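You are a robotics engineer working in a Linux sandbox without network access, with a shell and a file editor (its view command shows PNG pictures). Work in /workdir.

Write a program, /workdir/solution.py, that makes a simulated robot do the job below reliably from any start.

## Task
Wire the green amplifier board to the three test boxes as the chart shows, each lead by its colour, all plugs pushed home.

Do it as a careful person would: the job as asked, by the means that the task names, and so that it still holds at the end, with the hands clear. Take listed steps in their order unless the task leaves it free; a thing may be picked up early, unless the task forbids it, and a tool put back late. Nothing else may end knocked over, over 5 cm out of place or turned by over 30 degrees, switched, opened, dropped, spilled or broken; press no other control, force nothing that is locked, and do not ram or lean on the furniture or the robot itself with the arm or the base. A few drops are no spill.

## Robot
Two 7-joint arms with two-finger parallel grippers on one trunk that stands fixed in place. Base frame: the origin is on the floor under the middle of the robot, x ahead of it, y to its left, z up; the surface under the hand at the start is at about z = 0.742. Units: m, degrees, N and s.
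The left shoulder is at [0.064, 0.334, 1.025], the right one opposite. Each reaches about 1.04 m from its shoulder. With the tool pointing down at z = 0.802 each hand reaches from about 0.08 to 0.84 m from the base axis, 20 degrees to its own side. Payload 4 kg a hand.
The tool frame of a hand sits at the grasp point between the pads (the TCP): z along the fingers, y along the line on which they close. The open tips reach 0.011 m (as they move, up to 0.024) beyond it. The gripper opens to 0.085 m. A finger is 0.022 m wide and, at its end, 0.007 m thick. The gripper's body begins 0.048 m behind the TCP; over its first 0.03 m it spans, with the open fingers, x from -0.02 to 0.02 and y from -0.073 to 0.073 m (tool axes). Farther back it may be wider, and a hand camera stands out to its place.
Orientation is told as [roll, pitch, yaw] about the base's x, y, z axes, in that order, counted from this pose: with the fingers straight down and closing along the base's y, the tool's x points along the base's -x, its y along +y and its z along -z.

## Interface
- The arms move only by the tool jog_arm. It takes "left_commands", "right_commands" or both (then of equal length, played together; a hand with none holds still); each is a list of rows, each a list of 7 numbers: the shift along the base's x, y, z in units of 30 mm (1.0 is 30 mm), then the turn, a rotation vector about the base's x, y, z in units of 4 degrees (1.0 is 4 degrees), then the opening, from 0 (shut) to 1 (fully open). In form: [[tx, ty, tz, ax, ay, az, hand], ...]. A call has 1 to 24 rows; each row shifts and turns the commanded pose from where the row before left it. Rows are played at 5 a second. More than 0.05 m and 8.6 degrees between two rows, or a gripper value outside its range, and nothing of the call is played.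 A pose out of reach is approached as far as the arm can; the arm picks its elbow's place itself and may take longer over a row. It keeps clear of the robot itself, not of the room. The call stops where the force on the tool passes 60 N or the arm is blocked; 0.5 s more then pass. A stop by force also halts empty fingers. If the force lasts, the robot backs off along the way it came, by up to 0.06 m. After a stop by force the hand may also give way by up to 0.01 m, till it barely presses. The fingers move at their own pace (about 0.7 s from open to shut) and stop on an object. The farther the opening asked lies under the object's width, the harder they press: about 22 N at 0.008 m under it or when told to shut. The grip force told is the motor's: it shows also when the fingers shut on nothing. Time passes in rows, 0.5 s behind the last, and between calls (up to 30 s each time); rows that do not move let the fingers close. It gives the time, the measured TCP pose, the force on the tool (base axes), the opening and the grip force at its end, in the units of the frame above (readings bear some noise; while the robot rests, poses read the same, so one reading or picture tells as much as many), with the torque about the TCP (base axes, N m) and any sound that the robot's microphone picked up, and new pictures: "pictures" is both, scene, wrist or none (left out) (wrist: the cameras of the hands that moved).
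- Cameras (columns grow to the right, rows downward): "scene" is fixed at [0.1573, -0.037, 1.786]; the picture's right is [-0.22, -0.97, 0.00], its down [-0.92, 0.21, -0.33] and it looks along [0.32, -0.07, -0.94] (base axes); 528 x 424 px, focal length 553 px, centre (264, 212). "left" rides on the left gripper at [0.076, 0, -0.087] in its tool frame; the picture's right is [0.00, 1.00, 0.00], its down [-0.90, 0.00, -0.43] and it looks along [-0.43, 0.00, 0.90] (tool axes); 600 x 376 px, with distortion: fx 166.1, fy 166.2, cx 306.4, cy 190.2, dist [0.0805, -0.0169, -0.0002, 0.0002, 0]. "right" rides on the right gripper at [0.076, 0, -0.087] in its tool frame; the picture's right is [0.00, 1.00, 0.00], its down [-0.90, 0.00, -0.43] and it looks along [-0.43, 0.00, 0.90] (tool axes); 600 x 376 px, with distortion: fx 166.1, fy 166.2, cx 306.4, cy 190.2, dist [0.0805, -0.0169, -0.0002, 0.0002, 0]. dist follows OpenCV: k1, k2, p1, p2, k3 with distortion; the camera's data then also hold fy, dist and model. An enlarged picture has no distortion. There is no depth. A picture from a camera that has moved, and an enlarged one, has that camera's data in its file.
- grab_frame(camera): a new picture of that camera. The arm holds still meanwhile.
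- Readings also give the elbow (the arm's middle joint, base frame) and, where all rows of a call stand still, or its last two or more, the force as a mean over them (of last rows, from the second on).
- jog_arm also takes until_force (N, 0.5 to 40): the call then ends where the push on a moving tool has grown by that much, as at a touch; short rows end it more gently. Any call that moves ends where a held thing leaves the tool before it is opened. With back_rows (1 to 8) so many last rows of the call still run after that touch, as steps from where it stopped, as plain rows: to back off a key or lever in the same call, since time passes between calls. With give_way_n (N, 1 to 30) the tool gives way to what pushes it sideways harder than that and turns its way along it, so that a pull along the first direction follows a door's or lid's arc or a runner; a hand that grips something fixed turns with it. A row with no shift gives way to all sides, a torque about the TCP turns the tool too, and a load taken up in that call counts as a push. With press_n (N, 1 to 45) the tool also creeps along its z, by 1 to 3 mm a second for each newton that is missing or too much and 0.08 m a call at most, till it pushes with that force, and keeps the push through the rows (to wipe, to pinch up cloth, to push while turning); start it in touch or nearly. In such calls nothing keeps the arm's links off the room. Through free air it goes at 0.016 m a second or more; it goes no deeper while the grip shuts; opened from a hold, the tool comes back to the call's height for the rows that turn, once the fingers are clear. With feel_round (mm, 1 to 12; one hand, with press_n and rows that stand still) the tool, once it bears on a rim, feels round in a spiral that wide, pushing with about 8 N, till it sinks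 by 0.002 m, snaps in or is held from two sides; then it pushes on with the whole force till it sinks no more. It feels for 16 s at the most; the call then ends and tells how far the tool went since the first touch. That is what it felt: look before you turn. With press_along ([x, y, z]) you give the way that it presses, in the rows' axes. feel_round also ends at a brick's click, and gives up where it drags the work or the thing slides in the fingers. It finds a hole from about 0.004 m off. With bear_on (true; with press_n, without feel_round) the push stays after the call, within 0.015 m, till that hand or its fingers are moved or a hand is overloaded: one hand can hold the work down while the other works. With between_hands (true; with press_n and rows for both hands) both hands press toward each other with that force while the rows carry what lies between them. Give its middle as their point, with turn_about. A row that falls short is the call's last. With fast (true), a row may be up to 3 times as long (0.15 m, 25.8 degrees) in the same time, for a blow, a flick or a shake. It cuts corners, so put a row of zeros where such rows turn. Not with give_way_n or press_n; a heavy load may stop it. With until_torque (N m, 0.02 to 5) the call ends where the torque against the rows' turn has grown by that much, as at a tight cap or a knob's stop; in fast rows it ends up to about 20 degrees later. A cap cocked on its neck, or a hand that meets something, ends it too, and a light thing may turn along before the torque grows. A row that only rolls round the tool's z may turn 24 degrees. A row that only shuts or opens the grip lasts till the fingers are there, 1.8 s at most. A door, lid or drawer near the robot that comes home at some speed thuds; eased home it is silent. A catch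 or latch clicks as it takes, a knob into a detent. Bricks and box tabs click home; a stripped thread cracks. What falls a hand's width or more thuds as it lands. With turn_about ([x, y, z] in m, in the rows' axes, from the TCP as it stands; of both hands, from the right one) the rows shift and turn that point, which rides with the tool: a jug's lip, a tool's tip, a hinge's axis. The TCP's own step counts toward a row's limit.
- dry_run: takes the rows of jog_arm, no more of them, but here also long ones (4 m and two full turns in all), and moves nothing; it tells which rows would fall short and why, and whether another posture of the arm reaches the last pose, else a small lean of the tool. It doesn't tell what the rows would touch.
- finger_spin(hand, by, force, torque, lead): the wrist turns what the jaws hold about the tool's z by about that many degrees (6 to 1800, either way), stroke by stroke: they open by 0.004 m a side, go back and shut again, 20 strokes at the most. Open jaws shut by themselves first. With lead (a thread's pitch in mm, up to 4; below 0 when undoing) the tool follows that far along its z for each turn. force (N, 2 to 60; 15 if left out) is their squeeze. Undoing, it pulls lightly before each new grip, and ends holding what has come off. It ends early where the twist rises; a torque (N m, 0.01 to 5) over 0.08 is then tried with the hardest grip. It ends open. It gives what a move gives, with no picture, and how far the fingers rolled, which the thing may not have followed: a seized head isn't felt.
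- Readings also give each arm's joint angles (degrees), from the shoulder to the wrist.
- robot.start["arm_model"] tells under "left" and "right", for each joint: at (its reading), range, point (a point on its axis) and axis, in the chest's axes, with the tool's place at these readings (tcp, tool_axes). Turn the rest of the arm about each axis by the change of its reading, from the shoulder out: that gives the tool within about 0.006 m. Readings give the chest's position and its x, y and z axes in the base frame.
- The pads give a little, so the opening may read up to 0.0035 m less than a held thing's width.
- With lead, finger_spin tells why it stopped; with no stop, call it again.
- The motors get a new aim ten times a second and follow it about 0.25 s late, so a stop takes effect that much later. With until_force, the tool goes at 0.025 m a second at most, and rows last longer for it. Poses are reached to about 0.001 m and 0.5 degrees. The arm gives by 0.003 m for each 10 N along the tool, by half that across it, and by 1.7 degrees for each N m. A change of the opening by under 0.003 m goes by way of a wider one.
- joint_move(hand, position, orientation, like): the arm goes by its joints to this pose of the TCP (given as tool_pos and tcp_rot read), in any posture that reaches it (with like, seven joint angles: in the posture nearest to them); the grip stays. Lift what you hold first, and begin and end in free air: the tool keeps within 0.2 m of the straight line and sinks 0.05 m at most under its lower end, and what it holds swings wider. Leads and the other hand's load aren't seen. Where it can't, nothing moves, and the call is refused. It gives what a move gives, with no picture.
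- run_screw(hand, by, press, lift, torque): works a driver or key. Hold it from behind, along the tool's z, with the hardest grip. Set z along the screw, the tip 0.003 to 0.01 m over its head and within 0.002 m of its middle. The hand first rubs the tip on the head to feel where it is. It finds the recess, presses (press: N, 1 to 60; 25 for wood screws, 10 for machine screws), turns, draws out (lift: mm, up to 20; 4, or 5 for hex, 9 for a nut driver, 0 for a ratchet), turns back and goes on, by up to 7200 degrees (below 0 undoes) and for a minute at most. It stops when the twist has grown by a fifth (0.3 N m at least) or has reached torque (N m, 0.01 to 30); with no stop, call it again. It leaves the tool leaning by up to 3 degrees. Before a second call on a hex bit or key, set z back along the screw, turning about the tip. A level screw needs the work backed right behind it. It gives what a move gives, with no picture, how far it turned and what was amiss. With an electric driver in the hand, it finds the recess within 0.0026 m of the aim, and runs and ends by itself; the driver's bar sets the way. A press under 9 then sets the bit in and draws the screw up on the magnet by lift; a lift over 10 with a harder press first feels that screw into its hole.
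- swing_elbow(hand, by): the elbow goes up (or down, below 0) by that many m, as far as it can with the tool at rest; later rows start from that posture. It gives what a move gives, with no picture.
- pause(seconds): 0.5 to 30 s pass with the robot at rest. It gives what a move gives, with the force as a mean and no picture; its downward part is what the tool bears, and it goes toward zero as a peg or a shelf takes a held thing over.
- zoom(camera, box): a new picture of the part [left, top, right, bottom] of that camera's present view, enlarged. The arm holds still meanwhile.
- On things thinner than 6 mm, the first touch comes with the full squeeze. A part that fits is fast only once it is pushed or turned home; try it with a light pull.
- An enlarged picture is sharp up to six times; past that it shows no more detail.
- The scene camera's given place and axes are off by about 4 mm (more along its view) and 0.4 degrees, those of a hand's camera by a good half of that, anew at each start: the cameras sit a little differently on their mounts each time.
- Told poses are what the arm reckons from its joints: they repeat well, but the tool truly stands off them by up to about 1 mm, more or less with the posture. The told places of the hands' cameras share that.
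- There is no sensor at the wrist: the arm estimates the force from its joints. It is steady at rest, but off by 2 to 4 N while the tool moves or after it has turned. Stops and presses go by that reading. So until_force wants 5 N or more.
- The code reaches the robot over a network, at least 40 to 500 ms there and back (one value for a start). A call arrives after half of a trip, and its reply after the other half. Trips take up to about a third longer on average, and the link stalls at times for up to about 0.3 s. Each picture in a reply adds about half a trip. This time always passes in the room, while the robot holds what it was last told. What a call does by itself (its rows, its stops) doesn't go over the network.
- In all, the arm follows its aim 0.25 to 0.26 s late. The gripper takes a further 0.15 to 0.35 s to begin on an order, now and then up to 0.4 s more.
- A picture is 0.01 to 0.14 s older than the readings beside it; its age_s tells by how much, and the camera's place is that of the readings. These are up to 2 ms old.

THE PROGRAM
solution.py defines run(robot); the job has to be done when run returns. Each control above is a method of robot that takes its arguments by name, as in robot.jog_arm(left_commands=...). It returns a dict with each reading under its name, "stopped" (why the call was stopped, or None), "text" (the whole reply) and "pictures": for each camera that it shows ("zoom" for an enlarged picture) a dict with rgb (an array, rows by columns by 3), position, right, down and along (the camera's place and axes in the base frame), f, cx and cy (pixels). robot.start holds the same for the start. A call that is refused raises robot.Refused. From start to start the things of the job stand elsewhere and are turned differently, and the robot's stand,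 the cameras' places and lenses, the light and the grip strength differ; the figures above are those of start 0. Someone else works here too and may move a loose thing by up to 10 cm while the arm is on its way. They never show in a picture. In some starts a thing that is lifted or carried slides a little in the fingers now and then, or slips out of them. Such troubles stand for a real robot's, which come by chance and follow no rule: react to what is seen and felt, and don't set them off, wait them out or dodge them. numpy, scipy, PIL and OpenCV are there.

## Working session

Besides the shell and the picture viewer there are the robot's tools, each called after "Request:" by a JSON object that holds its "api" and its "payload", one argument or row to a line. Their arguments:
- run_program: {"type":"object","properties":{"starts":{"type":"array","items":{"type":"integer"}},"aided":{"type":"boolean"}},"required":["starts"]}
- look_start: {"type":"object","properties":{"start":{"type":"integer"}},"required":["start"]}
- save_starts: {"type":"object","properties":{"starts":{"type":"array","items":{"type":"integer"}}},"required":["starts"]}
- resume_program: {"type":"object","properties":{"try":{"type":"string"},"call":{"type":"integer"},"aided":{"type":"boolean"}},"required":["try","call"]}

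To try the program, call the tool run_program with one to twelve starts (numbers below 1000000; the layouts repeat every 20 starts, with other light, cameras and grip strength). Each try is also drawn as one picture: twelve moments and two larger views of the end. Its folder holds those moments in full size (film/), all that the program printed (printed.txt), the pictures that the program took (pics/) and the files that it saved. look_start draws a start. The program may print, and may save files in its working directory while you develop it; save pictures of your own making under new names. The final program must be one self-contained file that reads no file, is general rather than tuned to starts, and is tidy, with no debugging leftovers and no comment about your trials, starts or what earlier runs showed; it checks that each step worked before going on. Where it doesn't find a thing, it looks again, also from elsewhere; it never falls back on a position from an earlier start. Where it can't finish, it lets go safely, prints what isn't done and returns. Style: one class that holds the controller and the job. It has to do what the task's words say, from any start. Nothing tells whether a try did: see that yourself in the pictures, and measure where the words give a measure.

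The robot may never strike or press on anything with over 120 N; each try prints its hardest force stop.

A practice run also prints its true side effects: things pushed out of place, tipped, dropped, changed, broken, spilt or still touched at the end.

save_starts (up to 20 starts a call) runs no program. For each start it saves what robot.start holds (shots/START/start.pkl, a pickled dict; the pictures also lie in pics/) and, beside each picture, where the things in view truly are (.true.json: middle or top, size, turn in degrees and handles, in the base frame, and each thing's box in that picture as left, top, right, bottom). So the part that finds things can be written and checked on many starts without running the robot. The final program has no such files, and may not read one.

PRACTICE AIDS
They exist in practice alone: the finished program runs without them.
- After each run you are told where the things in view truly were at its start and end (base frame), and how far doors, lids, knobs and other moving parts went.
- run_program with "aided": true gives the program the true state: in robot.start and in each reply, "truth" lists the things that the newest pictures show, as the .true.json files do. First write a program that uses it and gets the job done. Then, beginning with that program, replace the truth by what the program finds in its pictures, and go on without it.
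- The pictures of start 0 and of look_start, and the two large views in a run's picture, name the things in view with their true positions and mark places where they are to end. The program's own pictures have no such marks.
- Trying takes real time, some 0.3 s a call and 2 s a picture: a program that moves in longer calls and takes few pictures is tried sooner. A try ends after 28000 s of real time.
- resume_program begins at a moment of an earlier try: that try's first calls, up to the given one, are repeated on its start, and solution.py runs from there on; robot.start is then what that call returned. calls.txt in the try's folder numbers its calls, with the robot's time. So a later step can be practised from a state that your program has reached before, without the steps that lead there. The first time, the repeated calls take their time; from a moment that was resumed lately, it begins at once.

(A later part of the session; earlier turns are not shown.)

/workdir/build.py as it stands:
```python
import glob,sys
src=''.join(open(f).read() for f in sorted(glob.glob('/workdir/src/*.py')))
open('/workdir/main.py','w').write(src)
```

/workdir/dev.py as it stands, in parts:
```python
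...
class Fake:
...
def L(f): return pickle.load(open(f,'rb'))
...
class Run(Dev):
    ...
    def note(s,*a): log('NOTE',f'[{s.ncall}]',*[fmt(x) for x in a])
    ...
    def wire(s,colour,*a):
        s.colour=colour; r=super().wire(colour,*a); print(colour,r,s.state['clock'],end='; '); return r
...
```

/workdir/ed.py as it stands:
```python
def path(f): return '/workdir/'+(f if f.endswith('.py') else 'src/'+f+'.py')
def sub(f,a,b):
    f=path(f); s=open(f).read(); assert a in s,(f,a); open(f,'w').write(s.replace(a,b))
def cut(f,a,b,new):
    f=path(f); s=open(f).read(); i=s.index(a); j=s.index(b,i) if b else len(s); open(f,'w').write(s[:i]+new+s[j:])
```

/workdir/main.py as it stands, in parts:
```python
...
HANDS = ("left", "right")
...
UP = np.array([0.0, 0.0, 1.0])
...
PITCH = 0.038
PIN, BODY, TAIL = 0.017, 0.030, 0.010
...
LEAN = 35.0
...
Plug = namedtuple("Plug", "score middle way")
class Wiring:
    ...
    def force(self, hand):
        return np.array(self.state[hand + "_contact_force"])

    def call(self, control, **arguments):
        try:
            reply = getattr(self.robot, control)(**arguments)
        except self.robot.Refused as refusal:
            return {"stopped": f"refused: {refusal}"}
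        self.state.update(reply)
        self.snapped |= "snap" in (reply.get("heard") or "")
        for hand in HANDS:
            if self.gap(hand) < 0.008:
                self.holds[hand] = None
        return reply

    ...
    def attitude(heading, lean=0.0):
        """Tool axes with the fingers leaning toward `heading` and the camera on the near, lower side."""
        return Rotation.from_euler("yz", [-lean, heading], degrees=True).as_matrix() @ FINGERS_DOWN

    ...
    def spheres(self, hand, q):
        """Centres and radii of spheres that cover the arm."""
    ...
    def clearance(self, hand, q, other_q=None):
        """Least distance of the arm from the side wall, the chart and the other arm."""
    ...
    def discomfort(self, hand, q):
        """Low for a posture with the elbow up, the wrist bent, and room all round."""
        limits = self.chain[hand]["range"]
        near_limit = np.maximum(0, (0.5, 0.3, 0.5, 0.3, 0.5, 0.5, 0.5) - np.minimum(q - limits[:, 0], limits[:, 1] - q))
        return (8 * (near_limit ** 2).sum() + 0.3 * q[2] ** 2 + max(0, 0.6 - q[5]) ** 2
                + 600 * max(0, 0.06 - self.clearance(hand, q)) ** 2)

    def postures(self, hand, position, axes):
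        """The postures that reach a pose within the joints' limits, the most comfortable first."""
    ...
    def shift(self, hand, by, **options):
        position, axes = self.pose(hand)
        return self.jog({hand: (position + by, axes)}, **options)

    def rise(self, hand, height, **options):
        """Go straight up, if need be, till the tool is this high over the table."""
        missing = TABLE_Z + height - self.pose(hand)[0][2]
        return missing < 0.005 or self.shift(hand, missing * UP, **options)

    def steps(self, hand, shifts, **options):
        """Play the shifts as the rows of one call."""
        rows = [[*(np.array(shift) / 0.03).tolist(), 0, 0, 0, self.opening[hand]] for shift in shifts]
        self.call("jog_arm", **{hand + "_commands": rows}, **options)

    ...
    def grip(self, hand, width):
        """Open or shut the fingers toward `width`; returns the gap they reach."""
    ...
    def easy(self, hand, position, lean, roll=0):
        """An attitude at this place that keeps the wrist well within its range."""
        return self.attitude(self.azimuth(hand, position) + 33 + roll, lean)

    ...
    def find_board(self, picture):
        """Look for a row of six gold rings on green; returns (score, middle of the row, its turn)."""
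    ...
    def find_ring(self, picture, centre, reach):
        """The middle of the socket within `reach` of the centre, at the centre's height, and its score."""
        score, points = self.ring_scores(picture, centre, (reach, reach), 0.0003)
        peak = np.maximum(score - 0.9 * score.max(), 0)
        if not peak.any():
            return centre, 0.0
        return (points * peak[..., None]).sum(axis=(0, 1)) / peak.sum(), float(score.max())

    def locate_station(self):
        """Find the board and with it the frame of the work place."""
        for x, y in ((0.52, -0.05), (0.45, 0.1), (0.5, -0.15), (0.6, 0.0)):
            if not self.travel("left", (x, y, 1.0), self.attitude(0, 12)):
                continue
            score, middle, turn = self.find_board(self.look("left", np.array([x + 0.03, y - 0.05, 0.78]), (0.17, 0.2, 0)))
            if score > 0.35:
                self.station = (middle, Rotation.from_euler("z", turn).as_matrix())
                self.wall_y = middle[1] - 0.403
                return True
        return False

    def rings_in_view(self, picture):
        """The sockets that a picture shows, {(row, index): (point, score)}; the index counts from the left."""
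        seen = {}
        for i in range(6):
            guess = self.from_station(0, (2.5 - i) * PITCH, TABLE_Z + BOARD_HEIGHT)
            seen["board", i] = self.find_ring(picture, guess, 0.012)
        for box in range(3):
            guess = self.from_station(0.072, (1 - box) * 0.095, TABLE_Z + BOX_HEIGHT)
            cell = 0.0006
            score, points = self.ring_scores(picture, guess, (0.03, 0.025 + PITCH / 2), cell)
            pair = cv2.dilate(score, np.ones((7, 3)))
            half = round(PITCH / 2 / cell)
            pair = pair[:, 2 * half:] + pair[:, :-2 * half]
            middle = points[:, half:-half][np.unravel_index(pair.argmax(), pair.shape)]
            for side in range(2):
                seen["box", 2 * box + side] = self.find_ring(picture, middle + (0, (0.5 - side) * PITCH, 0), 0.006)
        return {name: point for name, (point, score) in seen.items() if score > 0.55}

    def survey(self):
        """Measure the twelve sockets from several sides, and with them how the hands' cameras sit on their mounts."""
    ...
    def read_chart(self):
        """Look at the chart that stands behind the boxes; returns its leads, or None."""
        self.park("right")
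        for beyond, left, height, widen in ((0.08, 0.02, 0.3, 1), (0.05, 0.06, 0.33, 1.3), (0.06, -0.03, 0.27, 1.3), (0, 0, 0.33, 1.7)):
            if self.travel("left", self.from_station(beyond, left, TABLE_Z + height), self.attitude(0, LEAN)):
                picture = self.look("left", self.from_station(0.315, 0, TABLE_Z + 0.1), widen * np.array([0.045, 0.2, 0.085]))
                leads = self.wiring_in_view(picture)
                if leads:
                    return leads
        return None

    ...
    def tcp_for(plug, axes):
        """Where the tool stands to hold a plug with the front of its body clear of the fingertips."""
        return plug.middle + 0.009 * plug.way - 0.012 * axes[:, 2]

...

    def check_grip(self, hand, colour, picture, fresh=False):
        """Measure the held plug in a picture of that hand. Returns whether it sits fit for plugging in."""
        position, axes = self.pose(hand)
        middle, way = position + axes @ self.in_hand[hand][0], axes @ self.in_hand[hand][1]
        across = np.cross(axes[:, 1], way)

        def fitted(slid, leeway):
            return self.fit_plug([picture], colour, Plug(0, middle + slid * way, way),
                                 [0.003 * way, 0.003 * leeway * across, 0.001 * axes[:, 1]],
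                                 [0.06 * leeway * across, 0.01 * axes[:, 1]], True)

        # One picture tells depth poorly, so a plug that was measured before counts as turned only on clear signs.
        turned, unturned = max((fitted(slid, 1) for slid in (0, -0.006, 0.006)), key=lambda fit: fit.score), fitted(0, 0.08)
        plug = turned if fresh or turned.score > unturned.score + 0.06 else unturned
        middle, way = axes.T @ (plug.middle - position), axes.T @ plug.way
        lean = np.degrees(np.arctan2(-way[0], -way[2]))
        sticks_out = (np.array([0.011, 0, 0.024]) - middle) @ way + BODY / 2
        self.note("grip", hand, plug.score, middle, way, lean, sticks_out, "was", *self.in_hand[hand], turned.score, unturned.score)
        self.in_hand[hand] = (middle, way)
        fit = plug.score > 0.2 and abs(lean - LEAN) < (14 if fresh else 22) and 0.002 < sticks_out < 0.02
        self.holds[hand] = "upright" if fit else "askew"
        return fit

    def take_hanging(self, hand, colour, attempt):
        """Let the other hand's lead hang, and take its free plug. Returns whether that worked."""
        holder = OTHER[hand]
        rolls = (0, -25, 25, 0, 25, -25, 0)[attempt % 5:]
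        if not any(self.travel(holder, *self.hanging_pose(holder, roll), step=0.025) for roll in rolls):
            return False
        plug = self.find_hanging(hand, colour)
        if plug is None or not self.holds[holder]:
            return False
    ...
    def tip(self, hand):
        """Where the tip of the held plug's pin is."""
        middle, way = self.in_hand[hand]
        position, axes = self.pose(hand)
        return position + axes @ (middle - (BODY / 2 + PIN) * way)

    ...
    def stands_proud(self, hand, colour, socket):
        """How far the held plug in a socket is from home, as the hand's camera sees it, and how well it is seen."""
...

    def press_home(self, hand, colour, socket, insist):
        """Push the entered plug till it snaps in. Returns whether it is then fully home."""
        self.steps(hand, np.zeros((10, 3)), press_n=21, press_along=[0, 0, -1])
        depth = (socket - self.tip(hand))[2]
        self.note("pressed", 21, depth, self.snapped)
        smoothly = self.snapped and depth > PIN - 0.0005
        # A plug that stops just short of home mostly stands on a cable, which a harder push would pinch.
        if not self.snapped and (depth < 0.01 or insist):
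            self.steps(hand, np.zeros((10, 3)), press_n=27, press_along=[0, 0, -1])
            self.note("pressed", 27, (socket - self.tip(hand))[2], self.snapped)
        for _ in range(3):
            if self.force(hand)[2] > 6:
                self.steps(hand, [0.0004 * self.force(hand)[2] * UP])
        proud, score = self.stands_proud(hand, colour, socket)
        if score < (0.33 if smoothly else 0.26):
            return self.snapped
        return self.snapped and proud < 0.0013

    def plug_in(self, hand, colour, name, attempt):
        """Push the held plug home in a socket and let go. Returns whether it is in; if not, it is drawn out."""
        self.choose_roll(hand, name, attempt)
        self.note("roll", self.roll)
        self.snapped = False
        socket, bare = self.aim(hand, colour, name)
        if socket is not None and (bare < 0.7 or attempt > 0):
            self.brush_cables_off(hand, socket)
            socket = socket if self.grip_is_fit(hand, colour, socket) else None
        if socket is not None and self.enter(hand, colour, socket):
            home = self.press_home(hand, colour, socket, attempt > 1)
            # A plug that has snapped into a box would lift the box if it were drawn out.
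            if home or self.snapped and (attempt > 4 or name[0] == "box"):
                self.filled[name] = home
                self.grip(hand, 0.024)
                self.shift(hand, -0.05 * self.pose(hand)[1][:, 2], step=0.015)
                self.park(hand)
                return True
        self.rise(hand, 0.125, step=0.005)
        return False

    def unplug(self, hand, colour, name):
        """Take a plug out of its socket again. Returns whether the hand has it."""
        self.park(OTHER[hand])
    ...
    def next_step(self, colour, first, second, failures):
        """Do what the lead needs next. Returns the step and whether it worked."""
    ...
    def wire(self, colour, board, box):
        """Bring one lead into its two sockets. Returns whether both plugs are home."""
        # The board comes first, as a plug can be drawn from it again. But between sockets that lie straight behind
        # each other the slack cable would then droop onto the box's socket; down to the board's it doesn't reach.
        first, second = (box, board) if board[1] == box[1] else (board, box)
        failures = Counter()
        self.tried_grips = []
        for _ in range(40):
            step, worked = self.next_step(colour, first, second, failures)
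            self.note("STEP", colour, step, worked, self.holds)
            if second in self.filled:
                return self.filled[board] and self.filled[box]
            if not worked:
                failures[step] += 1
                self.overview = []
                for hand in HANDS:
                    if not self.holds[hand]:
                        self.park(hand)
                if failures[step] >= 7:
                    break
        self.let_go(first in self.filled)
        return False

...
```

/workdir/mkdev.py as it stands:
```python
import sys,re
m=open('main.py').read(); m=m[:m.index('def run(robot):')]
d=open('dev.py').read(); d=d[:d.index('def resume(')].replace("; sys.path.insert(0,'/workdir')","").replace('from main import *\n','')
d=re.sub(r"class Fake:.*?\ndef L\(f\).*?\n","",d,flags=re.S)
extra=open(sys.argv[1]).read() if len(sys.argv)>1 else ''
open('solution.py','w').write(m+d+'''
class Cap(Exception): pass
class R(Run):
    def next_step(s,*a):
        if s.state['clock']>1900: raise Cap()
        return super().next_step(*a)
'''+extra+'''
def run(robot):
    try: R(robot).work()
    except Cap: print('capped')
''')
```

```bash
cd /workdir; export OMP_NUM_THREADS=1; PYTHONPATH=. python3 - <<'E'
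from ed import *
cut('40_survey','    def locate_station(self):','    def rings_in_view','''    def locate_station(self, x, y):
        """Look for the board from above this place; it gives the frame of the work place. Returns whether it is seen."""
        self.park("right")
        if not self.travel("left", (x, y, 1.0), self.attitude(0, 12)):
            return False
        picture = self.look("left", np.array([x + 0.03, y - 0.05, 0.78]), (0.17, 0.2, 0))
        score, middle, turn = self.find_board(picture)
        if score < 0.35:
            return False
        # Glare on a ring at the end of the row can put the row off by one, so the rings' shapes decide that.
        axes = Rotation.from_euler("z", turn).as_matrix()
        rings = [self.find_ring(picture, middle + (i - 3.5) * PITCH * axes[:, 1], 0.008)[1] for i in range(8)]
        middle = middle + (np.convolve(rings, np.ones(6), "valid").argmax() - 1) * PITCH * axes[:, 1]
        self.station, self.wall_y = (middle, axes), middle[1] - 0.403
        return True

''')
sub('70_take','''    def check_grip(self''','''    def sticks_out(self, hand):
        """How far the body of the held plug stands out beyond the fingertips."""
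        middle, way = self.in_hand[hand]
        return (np.array([0.011, 0, 0.024]) - middle) @ way + BODY / 2

    def check_grip(self''')
cut('70_take','        # One picture tells depth poorly','    def take_hanging','''        # One picture tells depth poorly, so a plug that was measured before counts as turned only on clear signs.
        turned = max((fitted(slid, 1) for slid in (0, -0.006, 0.006, 0.012, 0.018)), key=lambda fit: fit.score)
        unturned = fitted(0, 0.08)
        plug = turned if fresh or turned.score > unturned.score + 0.06 else unturned
        if plug.score > 0.2:
            self.in_hand[hand] = (axes.T @ (plug.middle - position), axes.T @ plug.way)
        lean, out = np.degrees(np.arctan2(*-self.in_hand[hand][1][::2])), self.sticks_out(hand)
        self.note("grip", hand, plug.score, *self.in_hand[hand], lean, out, "was", turned.score, unturned.score)
        if fresh:
            fit = plug.score > 0.26 and abs(lean - LEAN) < 14 and 0.002 < out < 0.02
        else:
            fit = abs(lean - LEAN) < 22 and -0.005 < out < 0.02
        self.holds[hand] = "upright" if fit else "askew"
        return fit

''')
cut('80_plug','    def press_home','    def plug_in','''    def push(self, hand, force, socket):
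        """Press the held plug down with this force, then ease off. Returns how deep its pin went."""
        self.steps(hand, np.zeros((10, 3)), press_n=force, press_along=[0, 0, -1])
        depth = (socket - self.tip(hand))[2]
        self.note("pressed", force, depth, self.snapped)
        for _ in range(3):
            if self.force(hand)[2] > 6:
                self.steps(hand, [0.0004 * self.force(hand)[2] * UP])
        return depth

    def grip_higher(self, hand):
        """Take a new hold of a plug that stands in a socket, so that the fingertips don't reach the panel before it."""
        by, (middle, way) = 0.008 - self.sticks_out(hand), self.in_hand[hand]
        self.grip(hand, 0.018)
        self.shift(hand, by * UP, step=0.004)
        if 0.0095 < self.grip(hand, 0) < 0.0135:
            self.holds[hand], self.in_hand[hand] = "upright", (middle - by * way, way)
        return bool(self.holds[hand])

    def press_home(self, hand, colour, socket, insist):
        """Push the entered plug till it snaps in. Returns whether it is then fully home."""
        depth = self.push(hand, 21, socket)
        if depth > 0.009 and self.sticks_out(hand) < (0.0005 if self.snapped else 0.004):
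            if not self.grip_higher(hand):
                return False
            depth = self.push(hand, 21, socket)
        smoothly = self.snapped and depth > PIN - 0.0015
        # A plug that stops just short of home mostly stands on a cable, which a harder push would pinch.
        if not self.snapped and (depth < 0.01 or insist):
            self.push(hand, 27, socket)
        proud, score = self.stands_proud(hand, colour, socket)
        return self.snapped and (proud < 0.0013 or score < (0.33 if smoothly else 0.26))

''')
sub('80_plug','''        self.rise(hand, 0.125, step=0.005)
        return False
''','''        self.rise(hand, 0.125, step=0.005)
        if attempt % 3 == 2 and self.holds[hand]:
            self.holds[hand] = "askew"  # after three misses the grip itself is in doubt
        return False
''')
sub('90_job','''        for _ in range(40):
            step, worked = self.next_step(colour, first, second, failures)
            self.note("STEP", colour, step, worked, self.holds)
            if second in self.filled:
                return self.filled[board] and self.filled[box]
''','''        for _ in range(50):
            if second in self.filled:
                return self.filled[board] and self.filled[box]
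            step, worked = self.next_step(colour, first, second, failures)
            self.note("STEP", colour, step, worked, self.holds)
''')
cut('90_job','''        self.park("right")
        if not (self.locate''','''        for hand in HANDS:
            self.park(hand)
        print''','''        if not any(self.locate_station(x, y) and self.survey() for x, y in ((0.52, -0.05), (0.45, 0.1), (0.5, -0.15), (0.6, 0))):
            undone = ["all leads: the sockets were not found"]
        elif not (leads := self.read_chart()):
            undone = ["all leads: the chart could not be read"]
        else:
            # From left to right; but a lead that spans the others' sockets would sag onto them, so it comes last.
            leads.sort(key=lambda lead: (abs(lead[1] - lead[2]) > 2, lead[2]))
            for _ in range(2):
                leads = [(colour, board, box) for colour, board, box in leads
                         if not self.wire(colour, ("board", board), ("box", box))]
            undone = [f"the {colour} lead" for colour, _, _ in leads]
''')
E
python3 build.py; cat > t_loc.py <<'E'
from dev import *
import glob,os
class W(Wiring):
    def park(s,h): return True
    def travel(s,*a,**k): return True
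    def look(s,*a): return s.p
for f in sorted(glob.glob('runs/*/p001*locate_station.pkl')):
    d=os.path.dirname(f); n=int(d.split('start')[1])
    w=W(Fake(n%20)); w.p=L(f); s,m,t=w.find_board(w.p); ok=w.locate_station(0,0)
    print(d[5:],round(float(s),2),ok and np.round(w.station[0][1]-m[1],3),end=' | ')
E
python3 t_loc.py; grep -h -A12 ">> unplug" runs/022*/log.txt | cut -c1-150 | head -30; grep -l "STEP white first True" runs/025*/log.txt | while read f; do echo $f $(grep -B2 "STEP white first True" $f | cut -c1-20); done
```

```text
011_start1 0.6 0.0 | 011_start13 0.52 0.0 | 011_start2 0.3 False | 011_start5 0.58 0.0 | 012_start1 0.6 0.0 | 012_start13 0.52 0.0 | 012_start2 0.31 False | 012_start5 0.58 0.0 | 017_start0 0.43 0.0 | 017_start14 0.6 0.0 | 017_start2 0.3 False | 017_start9 0.58 0.0 | 022_start25 0.58 0.0 | 022_start29 0.6 0.0 | 022_start34 0.6 0.0 | 022_start37 0.6 0.0 | 023_start25 0.58 0.0 | 023_start29 0.6 0.0 | 023_start34 0.6 0.0 | 023_start37 0.6 0.0 | 024_start38 0.6 0.0 | 024_start40 0.45 0.0 | 024_start45 0.6 0.0 | 024_start49 0.58 0.0 | 025_start41 0.6 0.0 | 025_start43 0.6 0.0 | 025_start44 0.6 0.0 | 025_start46 0.59 0.0 | 025_start48 0.43 0.038 | 025_start50 0.59 0.0 | 025_start51 0.56 0.0 | 025_start52 0.58 0.0 | >> unplug [left red [board 1]] [272]
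  [273] t490.8 jog_arm r [0.657, 0.092, 0.9318] [-0.7, -53.4, 84.6] F [0.0, -0.8, 0.9] gap 0.03 q [9, 53, -16, 70, -53, 47, -78] 
  [274] t495.3 jog_arm r [0.4406, -0.3128, 1.1705] [0.3, -15.0, 36.1] F [1.1, -0.5, 0.3] gap 0.03 q [6, 0, 12, 85, -10, 83, -138] 
   HEARD thud
  [275] t499.4 jog_arm l [0.4619, -0.0081, 0.9277] [0.0, -35.3, -2.4] F [-0.3, 1.1, 0.2] gap 0.0239 q [56, 25, 1, 110, 54, 34, 83] 
  [276] t502.1 jog_arm l [0.5199, -0.0125, 0.8452] [0.0, -34.7, -2.7] F [-1.0, 0.7, 0.4] gap 0.0239 q [55, 38, 8, 107, 63, 22, 76] 
  [277] t504.4 jog_arm l [0.5417, -0.0124, 0.8116] [0.1, -35.1, -2.7] F [0.2, -1.5, 0.8] gap 0.0239 q [56, 43, 13, 106, 68, 17, 70] 
  [278] t505.6 jog_arm l [0.5415, -0.012, 0.8127] [0.1, -35.2, -2.7] F [1.3, -0.6, 1.9] gap 0.0116 q [57, 43, 13, 106, 68, 17, 70] 
  [279] t508.8 jog_arm l [0.542, -0.0123, 0.8467] [0.2, -35.1, -2.7] F [0.3, 0.0, -0.8] gap 0.0116 q [52, 39, 7, 104, 62, 22, 79] 
   HEARD pop
<< unplug True cpu 0.1
NOTE [279] STEP red unplug True {'left': 'upright', 'right': None}
>> take_hanging [right red 0] [279]
--
>> unplug [left white [board 5]] [716]
  [717] t1461.2 jog_arm r [0.6171, -0.1873, 0.9327] [-0.1, -35.7, 63.3] F [0.7, -1.5, -2.5] gap 0.0304 q [0, 33, 4, 95, -50, 48, -80] 
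  [718] t1464.0 jog_arm r [0.4404, -0.3137, 1.169] [0.1, -15.0, 36.2] F [0.9, -2.3, -1.0] gap 0.0304 q [12, 0, 18, 86, -10, 83, -137] 
  [719] t1468.1 jog_arm l [0.4633, -0.1451, 0.9263] [-0.2, -34.7, -12.2] F [-1.7, -0.8, 0.2] gap 0.0248 q [57, 36, -8, 91, 51, 41, 94] 
  [720] t1469.9 jog_arm l [0.52, -0.1579, 0.8441] [0.1, -35.1, -12.9] F [-0.5, -0.3, -0.2] gap 0.0248 q [56, 47, -3, 87, 55, 32, 91] 
  [721] t1472.3 jog_arm l [0.5426, -0.1617, 0.8129] [0.1, -35.1, -12.9] F [-1.4, 0.0, 1.2] gap 0.0248 q [55, 51, -2, 84, 56, 29, 91] 
  [722] t1473.6 jog_arm l [0.5421, -0.1623, 0.8129] [0.0, -35.1, -12.9] F [-1.1, -1.5, 1.4] gap 0.012 q [55, 51, -2, 84, 57, 29, 91] 
  [723] t1476.7 jog_arm l [0.5422, -0.1624, 0.8473] [0.1, -35.1, -12.8] F [-0.1, -1.8, 0.0] gap 0.012 q [53, 48, -5, 83, 54, 33, 95] 
   HEARD pop
<< unplug True cpu 0.0
NOTE [723] STEP white unplug True {'left': 'upright', 'right': None}
>> take_hanging [right white 0] [723]
  [724] t1481.4 jog_arm l [0.4807, 0.1155, 1.1749] [0.1, -14.8, 8.0] F [-0.2, 0.2, -0.3] gap 0.012 q [19, 15, -20, 68, 16, 87, 134] 
runs/025_start41/log.txt [430] t1080.4 jog_ << plug_in True cpu NOTE [430] STEP whit
runs/025_start43/log.txt [428] t1018.6 jog_ << plug_in True cpu NOTE [428] STEP whit
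runs/025_start44/log.txt [422] t958.7 jog_a << plug_in True cpu NOTE [422] STEP whit
runs/025_start46/log.txt [445] t964.6 jog_a << plug_in True cpu NOTE [445] STEP whit
runs/025_start50/log.txt [575] t1216.1 jog_ << plug_in True cpu NOTE [575] STEP whit
runs/025_start51/log.txt [620] t1303.3 jog_ << plug_in True cpu NOTE [620] STEP whit
runs/025_start52/log.txt [472] t1244.0 jog_ << plug_in True cpu NOTE [472] STEP whit
```

```bash
cd /workdir; export OMP_NUM_THREADS=1; cat > t_hd.py <<'E'
from dev import *
import glob
Ws=[]
for d in ['025_start44','025_start50','025_start41','025_start52','024_start49','024_start38']:
    class F:
        class Refused(Exception): pass
        start=L(f'runs/{d}/start.pk')
    w=Wiring(F()); w.__dict__.update(L(f'runs/{d}/state0100.pk')); Ws.append(w); print(d,w.sockets['box',5])
    s=w.sockets['box',5]; plug=Plug(1,s+BODY/2*UP,UP); w.rq={}
    for roll in (0,15,30):
        axes=w.easy('right',plug.middle,LEAN,roll); 
        w.state['left_joint angles']=np.degrees(w.postures('left',np.array([0.46,0.38,1.1]),w.easy('left',np.array([0.46,0.38,1.1]),15))[0])
        q=w.postures('right',w.tcp_for(plug,axes),axes); w.rq[roll]=q[0] if q else None
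    print({r:(None if q is None else round(w.clearance('right',q),3)) for r,q in w.rq.items()})
res=[]
for heading in (-120,-90,-60):
  for lean in (20,30,40):
    for spin in (90,180,-90):
      out=[]
      for w in Ws[:4]:
        w.state['right_joint angles']=np.degrees(w.rq[0])
        spot=w.sockets['box',5]+w.station[1]@(0.035,0.015,0)
        axes=w.attitude(heading,lean)@Rotation.from_euler('z',spin,degrees=True).as_matrix()
        q=w.postures('left',spot-0.024*axes[:,2],axes)
        if not q: out.append((-1,9,0)); continue
        c,r=w.spheres('left',q[0])
        out.append((w.clearance('left',q[0]),w.discomfort('left',q[0]),(c[:,2]-r)[-12:-3].min()-spot[2]))
      print(heading,lean,spin,np.round(np.array(out).T,3).tolist())
E
python3 t_hd.py
```

```text
025_start44 [ 0.6209 -0.2324  0.7971]
{0: np.float64(0.109), 15: np.float64(0.079), 30: np.float64(0.059)}
025_start50 [ 0.6187 -0.1814  0.7981]
{0: np.float64(0.085), 15: np.float64(0.064), 30: np.float64(0.058)}
025_start41 [ 0.6697 -0.232   0.7974]
{0: np.float64(0.113), 15: np.float64(0.082), 30: np.float64(0.062)}
025_start52 [ 0.6209 -0.2822  0.7977]
{0: np.float64(0.119), 15: np.float64(0.086), 30: np.float64(0.062)}
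024_start49 [ 0.6212 -0.1875  0.7968]
{0: np.float64(0.083), 15: np.float64(0.059), 30: np.float64(0.05)}
024_start38 [ 0.7205 -0.1811  0.7976]
{0: np.float64(0.081), 15: np.float64(0.068), 30: np.float64(0.056)}
-120 20 90 [[-1, -1, -1, -1], [9, 9, 9, 9], [0, 0, 0, 0]]
-120 20 180 [[-1, -1, -1, -1], [9, 9, 9, 9], [0, 0, 0, 0]]
-120 20 -90 [[-1, -1, -1, -1], [9, 9, 9, 9], [0, 0, 0, 0]]
-120 30 90 [[-1, -1, -1, -1], [9, 9, 9, 9], [0, 0, 0, 0]]
-120 30 180 [[-1, -1, -1, -1], [9, 9, 9, 9], [0, 0, 0, 0]]
-120 30 -90 [[-1, -1, -1, -1], [9, 9, 9, 9], [0, 0, 0, 0]]
-120 40 90 [[-1, -1, -1, -1], [9, 9, 9, 9], [0, 0, 0, 0]]
-120 40 180 [[-1, -1, -1, -1], [9, 9, 9, 9], [0, 0, 0, 0]]
-120 40 -90 [[-1, -1, -1, -1], [9, 9, 9, 9], [0, 0, 0, 0]]
-90 20 90 [[-1.0, -0.013, -1.0, -1.0], [9.0, 3.181, 9.0, 9.0], [0.0, 0.048, 0.0, 0.0]]
-90 20 180 [[-1.0, -0.019, -1.0, -1.0], [9.0, 3.7, 9.0, 9.0], [0.0, 0.053, 0.0, 0.0]]
-90 20 -90 [[-1.0, -0.013, -1.0, -1.0], [9.0, 3.209, 9.0, 9.0], [0.0, 0.048, 0.0, 0.0]]
-90 30 90 [[-0.009, -0.01, -1.0, -1.0], [2.888, 2.903, 9.0, 9.0], [0.033, 0.033, 0.0, 0.0]]
-90 30 180 [[-0.013, -0.013, -1.0, -1.0], [3.178, 3.155, 9.0, 9.0], [0.044, 0.044, 0.0, 0.0]]
-90 30 -90 [[-0.009, -0.01, -1.0, -1.0], [2.974, 3.038, 9.0, 9.0], [0.033, 0.033, 0.0, 0.0]]
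-90 40 90 [[-0.005, -0.005, -0.005, -0.005], [2.565, 2.571, 2.563, 2.54], [0.017, 0.017, 0.017, 0.017]]
-90 40 180 [[-0.007, -0.007, -0.007, -0.006], [2.693, 2.669, 2.697, 2.636], [0.032, 0.032, 0.032, 0.032]]
-90 40 -90 [[-0.005, -0.005, -0.005, -0.005], [2.809, 2.86, 2.97, 2.742], [0.017, 0.017, 0.017, 0.017]]
-60 20 90 [[-0.017, -0.016, -1.0, -1.0], [3.528, 3.432, 9.0, 9.0], [0.048, 0.048, 0.0, 0.0]]
-60 20 180 [[-0.034, -0.033, -1.0, -1.0], [5.258, 5.239, 9.0, 9.0], [0.053, 0.053, 0.0, 0.0]]
-60 20 -90 [[-0.04, -0.036, -1.0, -1.0], [6.012, 5.553, 9.0, 9.0], [0.048, 0.048, 0.0, 0.0]]
-60 30 90 [[-0.012, -0.012, -0.012, -0.011], [3.086, 3.091, 3.086, 3.055], [0.033, 0.033, 0.033, 0.033]]
-60 30 180 [[-0.03, -0.03, -0.03, -0.029], [4.867, 4.835, 4.873, 4.793], [0.044, 0.044, 0.044, 0.044]]
-60 30 -90 [[-0.034, -0.029, -0.034, -0.037], [5.252, 4.714, 5.349, 5.692], [0.033, 0.033, 0.033, 0.033]]
-60 40 90 [[-0.01, -0.01, -0.01, -0.01], [2.992, 2.991, 2.97, 2.953], [0.017, 0.017, 0.017, 0.017]]
-60 40 180 [[-0.026, -0.025, -0.026, -0.025], [4.427, 4.387, 4.412, 4.347], [0.032, 0.032, 0.032, 0.032]]
-60 40 -90 [[-0.024, -0.018, -0.025, -0.028], [4.301, 3.819, 4.342, 4.702], [0.017, 0.017, 0.017, 0.017]]
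```

```bash
cd /workdir; cat > x_deep.py <<'E'
class R(R):
    k=0
    def tcp_for(s,plug,axes):
        d=0
        if sys._getframe(1).f_code.co_name=='taking': d=(0.012,0.009,0.007)[s.k%3]
        return Wiring.tcp_for(plug,axes)-d*plug.way
    def check_grip(s,hand,colour,picture,fresh=False):
        r=super().check_grip(hand,colour,picture,fresh)
        if fresh:
            s.k+=1
            r=super().check_grip(hand,colour,picture,False)
        return r
    def wire(s,colour,*a):
        if colour=='green': raise Cap()
        return super().wire(colour,*a)
E
python3 mkdev.py x_deep.py
```

```text
(no output)
```

Request:
{"api": "run_program", "payload": {
  "starts": [48,50,13,15]
}}

```text
start 48: the program ran to its end; ended at 620 s after 272 calls; force stops 0; side effects: none; picture: runs/026_start48/film.png
truly, at the start (base frame, m): red test lead middle [0.38, -0.303, 0.773]; red plug middle [0.301, -0.279, 0.747], turned 81.0 degrees; red plug middle [0.295, -0.314, 0.747], turned 81.0 degrees; black test lead middle [0.38, 0.113, 0.744]; black plug middle [0.286, 0.132, 0.747], turned 89.0 degrees; black plug middle [0.285, 0.096, 0.747], turned 89.0 degrees; yellow test lead middle [0.475, -0.358, 0.744]; yellow plug middle [0.382, -0.334, 0.747], turned 87.0 degrees; yellow plug middle [0.38, -0.37, 0.747], turned 87.0 degrees; green test lead middle [0.581, 0.011, 0.744]; green plug middle [0.485, 0.025, 0.747], turned 92.0 degrees; green plug middle [0.487, -0.011, 0.747], turned 92.0 degrees; blue test lead middle [0.388, 0.016, 0.744]; blue plug middle [0.293, -0.002, 0.747], turned 111.0 degrees; blue plug middle [0.306, -0.035, 0.747], turned 111.0 degrees; white test lead middle [0.499, -0.504, 0.744]
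truly, at the end (base frame, m): red test lead middle [0.501, -0.072, 0.821]; red plug middle [0.45, -0.113, 0.789], turned -130.0 degrees; red plug middle [0.519, -0.06, 0.809], turned -6.0 degrees; black test lead middle [0.38, 0.113, 0.744]; black plug middle [0.286, 0.132, 0.747], turned 89.0 degrees; black plug middle [0.285, 0.096, 0.747], turned 89.0 degrees; yellow test lead middle [0.517, -0.084, 0.86]; yellow plug middle [0.45, -0.075, 0.789], turned 166.0 degrees; yellow plug middle [0.52, -0.151, 0.809], turned 167.0 degrees; green test lead middle [0.581, 0.011, 0.744]; green plug middle [0.485, 0.025, 0.747], turned 92.0 degrees; green plug middle [0.487, -0.011, 0.747], turned 92.0 degrees; blue test lead middle [0.388, 0.016, 0.744]; blue plug middle [0.293, -0.002, 0.747], turned 111.0 degrees; blue plug middle [0.306, -0.035, 0.747], turned 111.0 degrees; white test lead middle [0.499, -0.504, 0.744]
red True 406.0; yellow True 619.9; capped

start 50: the program ran to its end; ended at 480 s after 210 calls; force stops 0; side effects: none; picture: runs/026_start50/film.png
truly, at the start (base frame, m): red test lead middle [0.625, -0.272, 0.744]; red plug middle [0.537, -0.232, 0.747], turned 76.0 degrees; red plug middle [0.528, -0.266, 0.747], turned 76.0 degrees; black test lead middle [0.588, 0.258, 0.744]; black plug middle [0.501, 0.301, 0.747], turned 75.0 degrees; black plug middle [0.491, 0.266, 0.747], turned 74.0 degrees; yellow test lead middle [0.699, -0.371, 0.744]; yellow plug middle [0.62, -0.314, 0.747], turned 65.0 degrees; yellow plug middle [0.605, -0.347, 0.747], turned 65.0 degrees; green test lead middle [0.512, 0.138, 0.747]; green plug middle [0.419, 0.123, 0.747], turned 108.0 degrees; green plug middle [0.427,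 0.09, 0.747], turned 111.0 degrees; blue test lead middle [0.501, 0.191, 0.745]; blue plug middle [0.41, 0.223, 0.747], turned 81.0 degrees; blue plug middle [0.405, 0.188, 0.747], turned 85.0 degrees; white test lead middle [0.527, -0.322, 0.744]
truly, at the end (base frame, m): red test lead middle [0.572, 0.054, 0.814]; red plug middle [0.55, -0.013, 0.789], turned -177.0 degrees; red plug middle [0.626, 0.049, 0.809], turned 112.0 degrees; black test lead middle [0.588, 0.258, 0.744]; black plug middle [0.501, 0.301, 0.747], turned 75.0 degrees; black plug middle [0.491, 0.266, 0.747], turned 74.0 degrees; yellow test lead middle [0.609, 0.01, 0.876]; yellow plug middle [0.55, 0.025, 0.789], turned -178.0 degrees; yellow plug middle [0.62, -0.051, 0.809], turned 145.0 degrees; green test lead middle [0.512, 0.138, 0.747]; green plug middle [0.419, 0.123, 0.747], turned 108.0 degrees; green plug middle [0.427, 0.09, 0.747], turned 111.0 degrees; blue test lead middle [0.501, 0.191, 0.745]; blue plug middle [0.41, 0.223, 0.747], turned 81.0 degrees; blue plug middle [0.405, 0.188, 0.747], turned 85.0 degrees; white test lead middle [0.527, -0.322, 0.744]
red True 279.5; yellow True 480.2; capped

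start 13: the program ran to its end; ended at 586 s after 270 calls; force stops 0; side effects: none; picture: runs/026_start13/film.png
truly, at the start (base frame, m): red test lead middle [0.497, -0.221, 0.744]; red plug middle [0.402, -0.197, 0.747], turned 93.0 degrees; red plug middle [0.404, -0.233, 0.747], turned 93.0 degrees; black test lead middle [0.707, 0.22, 0.744]; black plug middle [0.619, 0.26, 0.747], turned 76.0 degrees; black plug middle [0.611, 0.225, 0.747], turned 76.0 degrees; yellow test lead middle [0.516, -0.373, 0.75]; yellow plug middle [0.428, -0.337, 0.747], turned 79.0 degrees; yellow plug middle [0.421, -0.372, 0.747], turned 79.0 degrees; green test lead middle [0.487, 0.088, 0.744]; green plug middle [0.392, 0.102, 0.747], turned 92.0 degrees; green plug middle [0.393, 0.066, 0.747], turned 92.0 degrees; blue test lead middle [0.563, 0.151, 0.744]; blue plug middle [0.494, 0.218, 0.747], turned 56.0 degrees; blue plug middle [0.474, 0.188, 0.747], turned 56.0 degrees; white test lead middle [0.621, -0.356, 0.744]
truly, at the end (base frame, m): red test lead middle [0.582, 0.054, 0.831]; red plug middle [0.549, -0.021, 0.789], turned 174.0 degrees; red plug middle [0.62, 0.041, 0.809], turned 149.0 degrees; black test lead middle [0.707, 0.22, 0.744]; black plug middle [0.619, 0.26, 0.747], turned 76.0 degrees; black plug middle [0.611, 0.225, 0.747], turned 76.0 degrees; yellow test lead middle [0.609, 0.002, 0.879]; yellow plug middle [0.55, 0.017, 0.789], turned 174.0 degrees; yellow plug middle [0.62, -0.051, 0.809], turned 119.0 degrees; green test lead middle [0.487, 0.088, 0.744]; green plug middle [0.392, 0.102, 0.747], turned 92.0 degrees; green plug middle [0.393, 0.066, 0.747], turned 92.0 degrees; blue test lead middle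 [0.563, 0.151, 0.744]; blue plug middle [0.494, 0.218, 0.747], turned 56.0 degrees; blue plug middle [0.474, 0.188, 0.747], turned 56.0 degrees; white test lead middle [0.621, -0.356, 0.744]
red True 281.8; yellow True 585.8; capped

start 15: the program ran to its end; ended at 518 s after 235 calls; force stops 0; side effects: none; picture: runs/026_start15/film.png
truly, at the start (base frame, m): red test lead middle [0.627, -0.233, 0.744]; red plug middle [0.531, -0.229, 0.747], turned 99.0 degrees; red plug middle [0.536, -0.265, 0.747], turned 98.0 degrees; black test lead middle [0.614, 0.351, 0.744]; black plug middle [0.529, 0.307, 0.747], turned 128.0 degrees; black plug middle [0.551, 0.278, 0.747], turned 128.0 degrees; yellow test lead middle [0.514, -0.309, 0.744]; yellow plug middle [0.418, -0.314, 0.747], turned 104.0 degrees; yellow plug middle [0.426, -0.349, 0.747], turned 104.0 degrees; green test lead middle [0.493, 0.127, 0.744]; green plug middle [0.397, 0.138, 0.747], turned 94.0 degrees; green plug middle [0.4, 0.103, 0.747], turned 94.0 degrees; blue test lead middle [0.669, 0.141, 0.744]; blue plug middle [0.589, 0.195, 0.747], turned 67.0 degrees; blue plug middle [0.575, 0.162, 0.747], turned 67.0 degrees; white test lead middle [0.516, -0.406, 0.744]
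truly, at the end (base frame, m): red test lead middle [0.617, 0.022, 0.821]; red plug middle [0.622, 0.046, 0.809], turned 112.0 degrees; red plug middle [0.55, -0.013, 0.789], turned 152.0 degrees; black test lead middle [0.614, 0.351, 0.744]; black plug middle [0.529, 0.307, 0.747], turned 128.0 degrees; black plug middle [0.551, 0.278, 0.747], turned 128.0 degrees; yellow test lead middle [0.614, -0.011, 0.825]; yellow plug middle [0.62, -0.051, 0.809], turned 134.0 degrees; yellow plug middle [0.55, 0.025, 0.789], turned 171.0 degrees; green test lead middle [0.493, 0.127, 0.744]; green plug middle [0.397, 0.138, 0.747], turned 94.0 degrees; green plug middle [0.4, 0.103, 0.747], turned 94.0 degrees; blue test lead middle [0.669, 0.141, 0.744]; blue plug middle [0.589, 0.195, 0.747], turned 67.0 degrees; blue plug middle [0.575, 0.162, 0.747], turned 67.0 degrees; white test lead middle [0.516, -0.406, 0.744]
red True 305.0; yellow True 518.0; capped
```

```bash
cd /workdir; for s in 48 50 13 15; do echo == $s; grep "STEP\|pressed\|stands \|NOTE.*grip\|HEARD\|STOP" runs/026_start$s/log.txt | sed -E 's/\[ ?-?0\.[^]]*\]//g; s/\{.*//; s/was.*//; s/NOTE //; s/ +/ /g; s/.*STOP/STOP/' | cut -c1-60 | tr '\n' '|'; echo; done
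```

```text
== 48
[49] STEP red pick True |[60] STEP red take False |[71] grip left 0.5543 51.4673 -0.0099 |[71] grip left 0.5541 51.5195 -0.0099 |[75] STEP red take True |[79] STEP red let go True |[89] grip right 0.5229 44.2634 -0.0003 |[89] grip right 0.5214 44.2572 -0.0003 |[95] STEP red take True |[100] STEP red let go True |[110] grip left 0.5716 34.9243 0.0015 |[110] grip left 0.5706 34.9229 0.0015 |[115] STEP red take True |[123] grip left 0.4366 34.7701 0.0014 | HEARD snap|[126] pressed 21 0.0173 True|[128] stands 0.4218 |[132] STEP red first True |[138] grip right 0.5123 44.5455 -0.0004 |[141] pressed 21 0.0140 False|[146] pressed 21 0.0169 False|[148] stands 0.4050 |[149] STEP red second False |[159] grip right 0.5884 44.8186 0.0047 |[169] grip right 0.6211 45.0967 0.0045 | HEARD snap|[172] pressed 21 0.0172 True|[174] stands 0.4289 |[178] STEP red second True |[198] STEP yellow pick True |[208] grip left 0.5755 36.0145 -0.0037 |[208] grip left 0.5746 36.0207 -0.0037 |[212] STEP yellow take True |[216] STEP yellow let go True |[226] grip right 0.5762 34.9246 0.0004 |[226] grip right 0.5742 34.9372 0.0004 |[229] STEP yellow take True |[238] grip left 0.4925 35.9096 -0.0030 |[241] pressed 21 0.0162 False| HEARD snap|[246] pressed 21 0.0193 True|[248] stands 0.3781 |[252] STEP yellow first True |[258] grip right 0.4426 34.8570 0.0004 | HEARD snap|[261] pressed 21 0.0175 True|[266] pressed 21 0.0203 True|[268] stands 0.3504 |[272] STEP yellow second True |
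== 50
[48] STEP red pick True |[58] grip left 0.6305 36.5700 -0.0024 |[58] grip left 0.6260 36.5930 -0.0024 |[63] STEP red take True |[67] STEP red let go True |[77] grip right 0.5975 35.2980 0.0010 |[77] grip right 0.5978 35.3066 0.0010 |[80] STEP red take True |[90] grip left 0.5153 36.4450 -0.0023 |[93] pressed 21 0.0154 False| HEARD snap|[99] pressed 21 0.0200 True|[101] stands 0.4371 |[105] STEP red first True |[111] grip right 0.5358 35.1259 0.0008 | HEARD snap|[114] pressed 21 0.0183 True|[117] stands 0.3510 |[121] STEP red second True |[132] STEP yellow pick True |[142] grip left 0.5738 36.2206 -0.0022 |[142] grip left 0.5740 36.2141 -0.0022 |[147] STEP yellow take True |[151] STEP yellow let go True |[161] grip right 0.6169 37.0282 -0.0011 |[161] grip right 0.6168 37.0320 -0.0011 |[164] STEP yellow take True |[174] grip left 0.3499 36.2310 -0.0024 |[177] pressed 21 0.0154 False| HEARD snap|[182] pressed 21 0.0203 True|[184] stands 0.2864 |[188] STEP yellow first True |[194] grip right 0.5246 37.1623 -0.0009 |[197] pressed 21 0.0159 False| HEARD snap|[203] pressed 21 0.0196 True|[206] stands 0.4060 |[210] STEP yellow second True |
== 13
[49] STEP red pick True |[59] grip left 0.5972 36.5273 -0.0038 |[59] grip left 0.5949 36.5331 -0.0038 |[64] STEP red take True |[68] STEP red let go True |[78] grip right 0.6159 36.2275 -0.0020 |[78] grip right 0.6155 36.2142 -0.0020 |[81] STEP red take True |[91] grip left 0.5143 36.3697 -0.0038 |[94] pressed 21 0.0139 False| HEARD snap|[100] pressed 21 0.0186 True|[103] stands 0.4869 |[107] STEP red first True |[113] grip right 0.5116 36.4077 -0.0019 | HEARD snap|[116] pressed 21 0.0157 True|[122] pressed 21 0.0200 True|[125] stands 0.4274 |[129] STEP red second True |[140] STEP yellow pick True |[150] grip left 0.6079 35.2763 0.0010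 |[150] grip left 0.6036 35.2972 0.0010 |[155] STEP yellow take True |[160] STEP yellow let go True |[170] grip right 0.6116 36.5815 -0.0048 |[170] grip right 0.6117 36.5710 -0.0048 |[173] STEP yellow take True |[183] grip left 0.5026 35.2183 0.0014 | HEARD snap|[186] pressed 21 0.0177 True|[188] stands 0.4416 |[192] STEP yellow first True |[198] grip right 0.4822 36.8822 -0.0050 |[199] STEP yellow second False | HEARD pop|[207] STEP yellow unplug True |[217] grip right 0.5426 36.7524 0.0003 |[217] grip right 0.5429 36.7812 0.0003 |[222] STEP yellow take True |[234] grip left 0.4985 34.9836 0.0079 | HEARD snap|[238] pressed 21 0.0175 True|[241] stands 0.4742 |[245] STEP yellow first True |[250] grip right 0.4964 36.5057 0.0004 |[260] grip right 0.4756 36.6256 0.0006 | HEARD snap|[263] pressed 21 0.0184 True|[266] stands 0.3790 |[270] STEP yellow second True |
== 15
[48] STEP red pick True |[58] grip left 0.5484 37.2641 -0.0042 |[58] grip left 0.5440 37.2845 -0.0041 |[64] STEP red take True |[68] STEP red let go True |[82] grip right 0.5828 36.8824 -0.0019 |[82] grip right 0.5828 36.8897 -0.0019 |[85] STEP red take True |[95] grip left 0.4486 37.5467 -0.0045 |[99] grip left 0.4595 37.9164 -0.0044 |[102] pressed 21 0.0130 False| HEARD snap|[108] pressed 21 0.0191 True|[111] stands 0.4737 |[115] STEP red first True |[121] grip right 0.4867 36.6982 -0.0022 |[124] pressed 21 0.0141 False| HEARD snap|[130] pressed 21 0.0192 True|[133] stands 0.3854 |[137] STEP red second True |[148] STEP yellow pick True |[158] grip left 0.5511 37.7287 0.0017 |[158] grip left 0.5503 37.7559 0.0017 |[163] STEP yellow take True |[169] STEP yellow let go True |[185] grip right 0.5519 36.3583 -0.0027 |[185] grip right 0.5519 36.3783 -0.0027 |[191] STEP yellow take True |[202] grip left 0.4097 37.8562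 0.0017 | HEARD snap|[206] pressed 21 0.0182 True|[209] stands 0.3320 |[213] STEP yellow first True |[219] grip right 0.4535 36.3068 -0.0030 |[222] pressed 21 0.0135 False| HEARD snap|[228] pressed 21 0.0185 True|[231] stands 0.3812 |[235] STEP yellow second True |
```

```bash
cd /workdir; python3 mkdev.py; cp -r src old/src027
```

```text
(no output)
```

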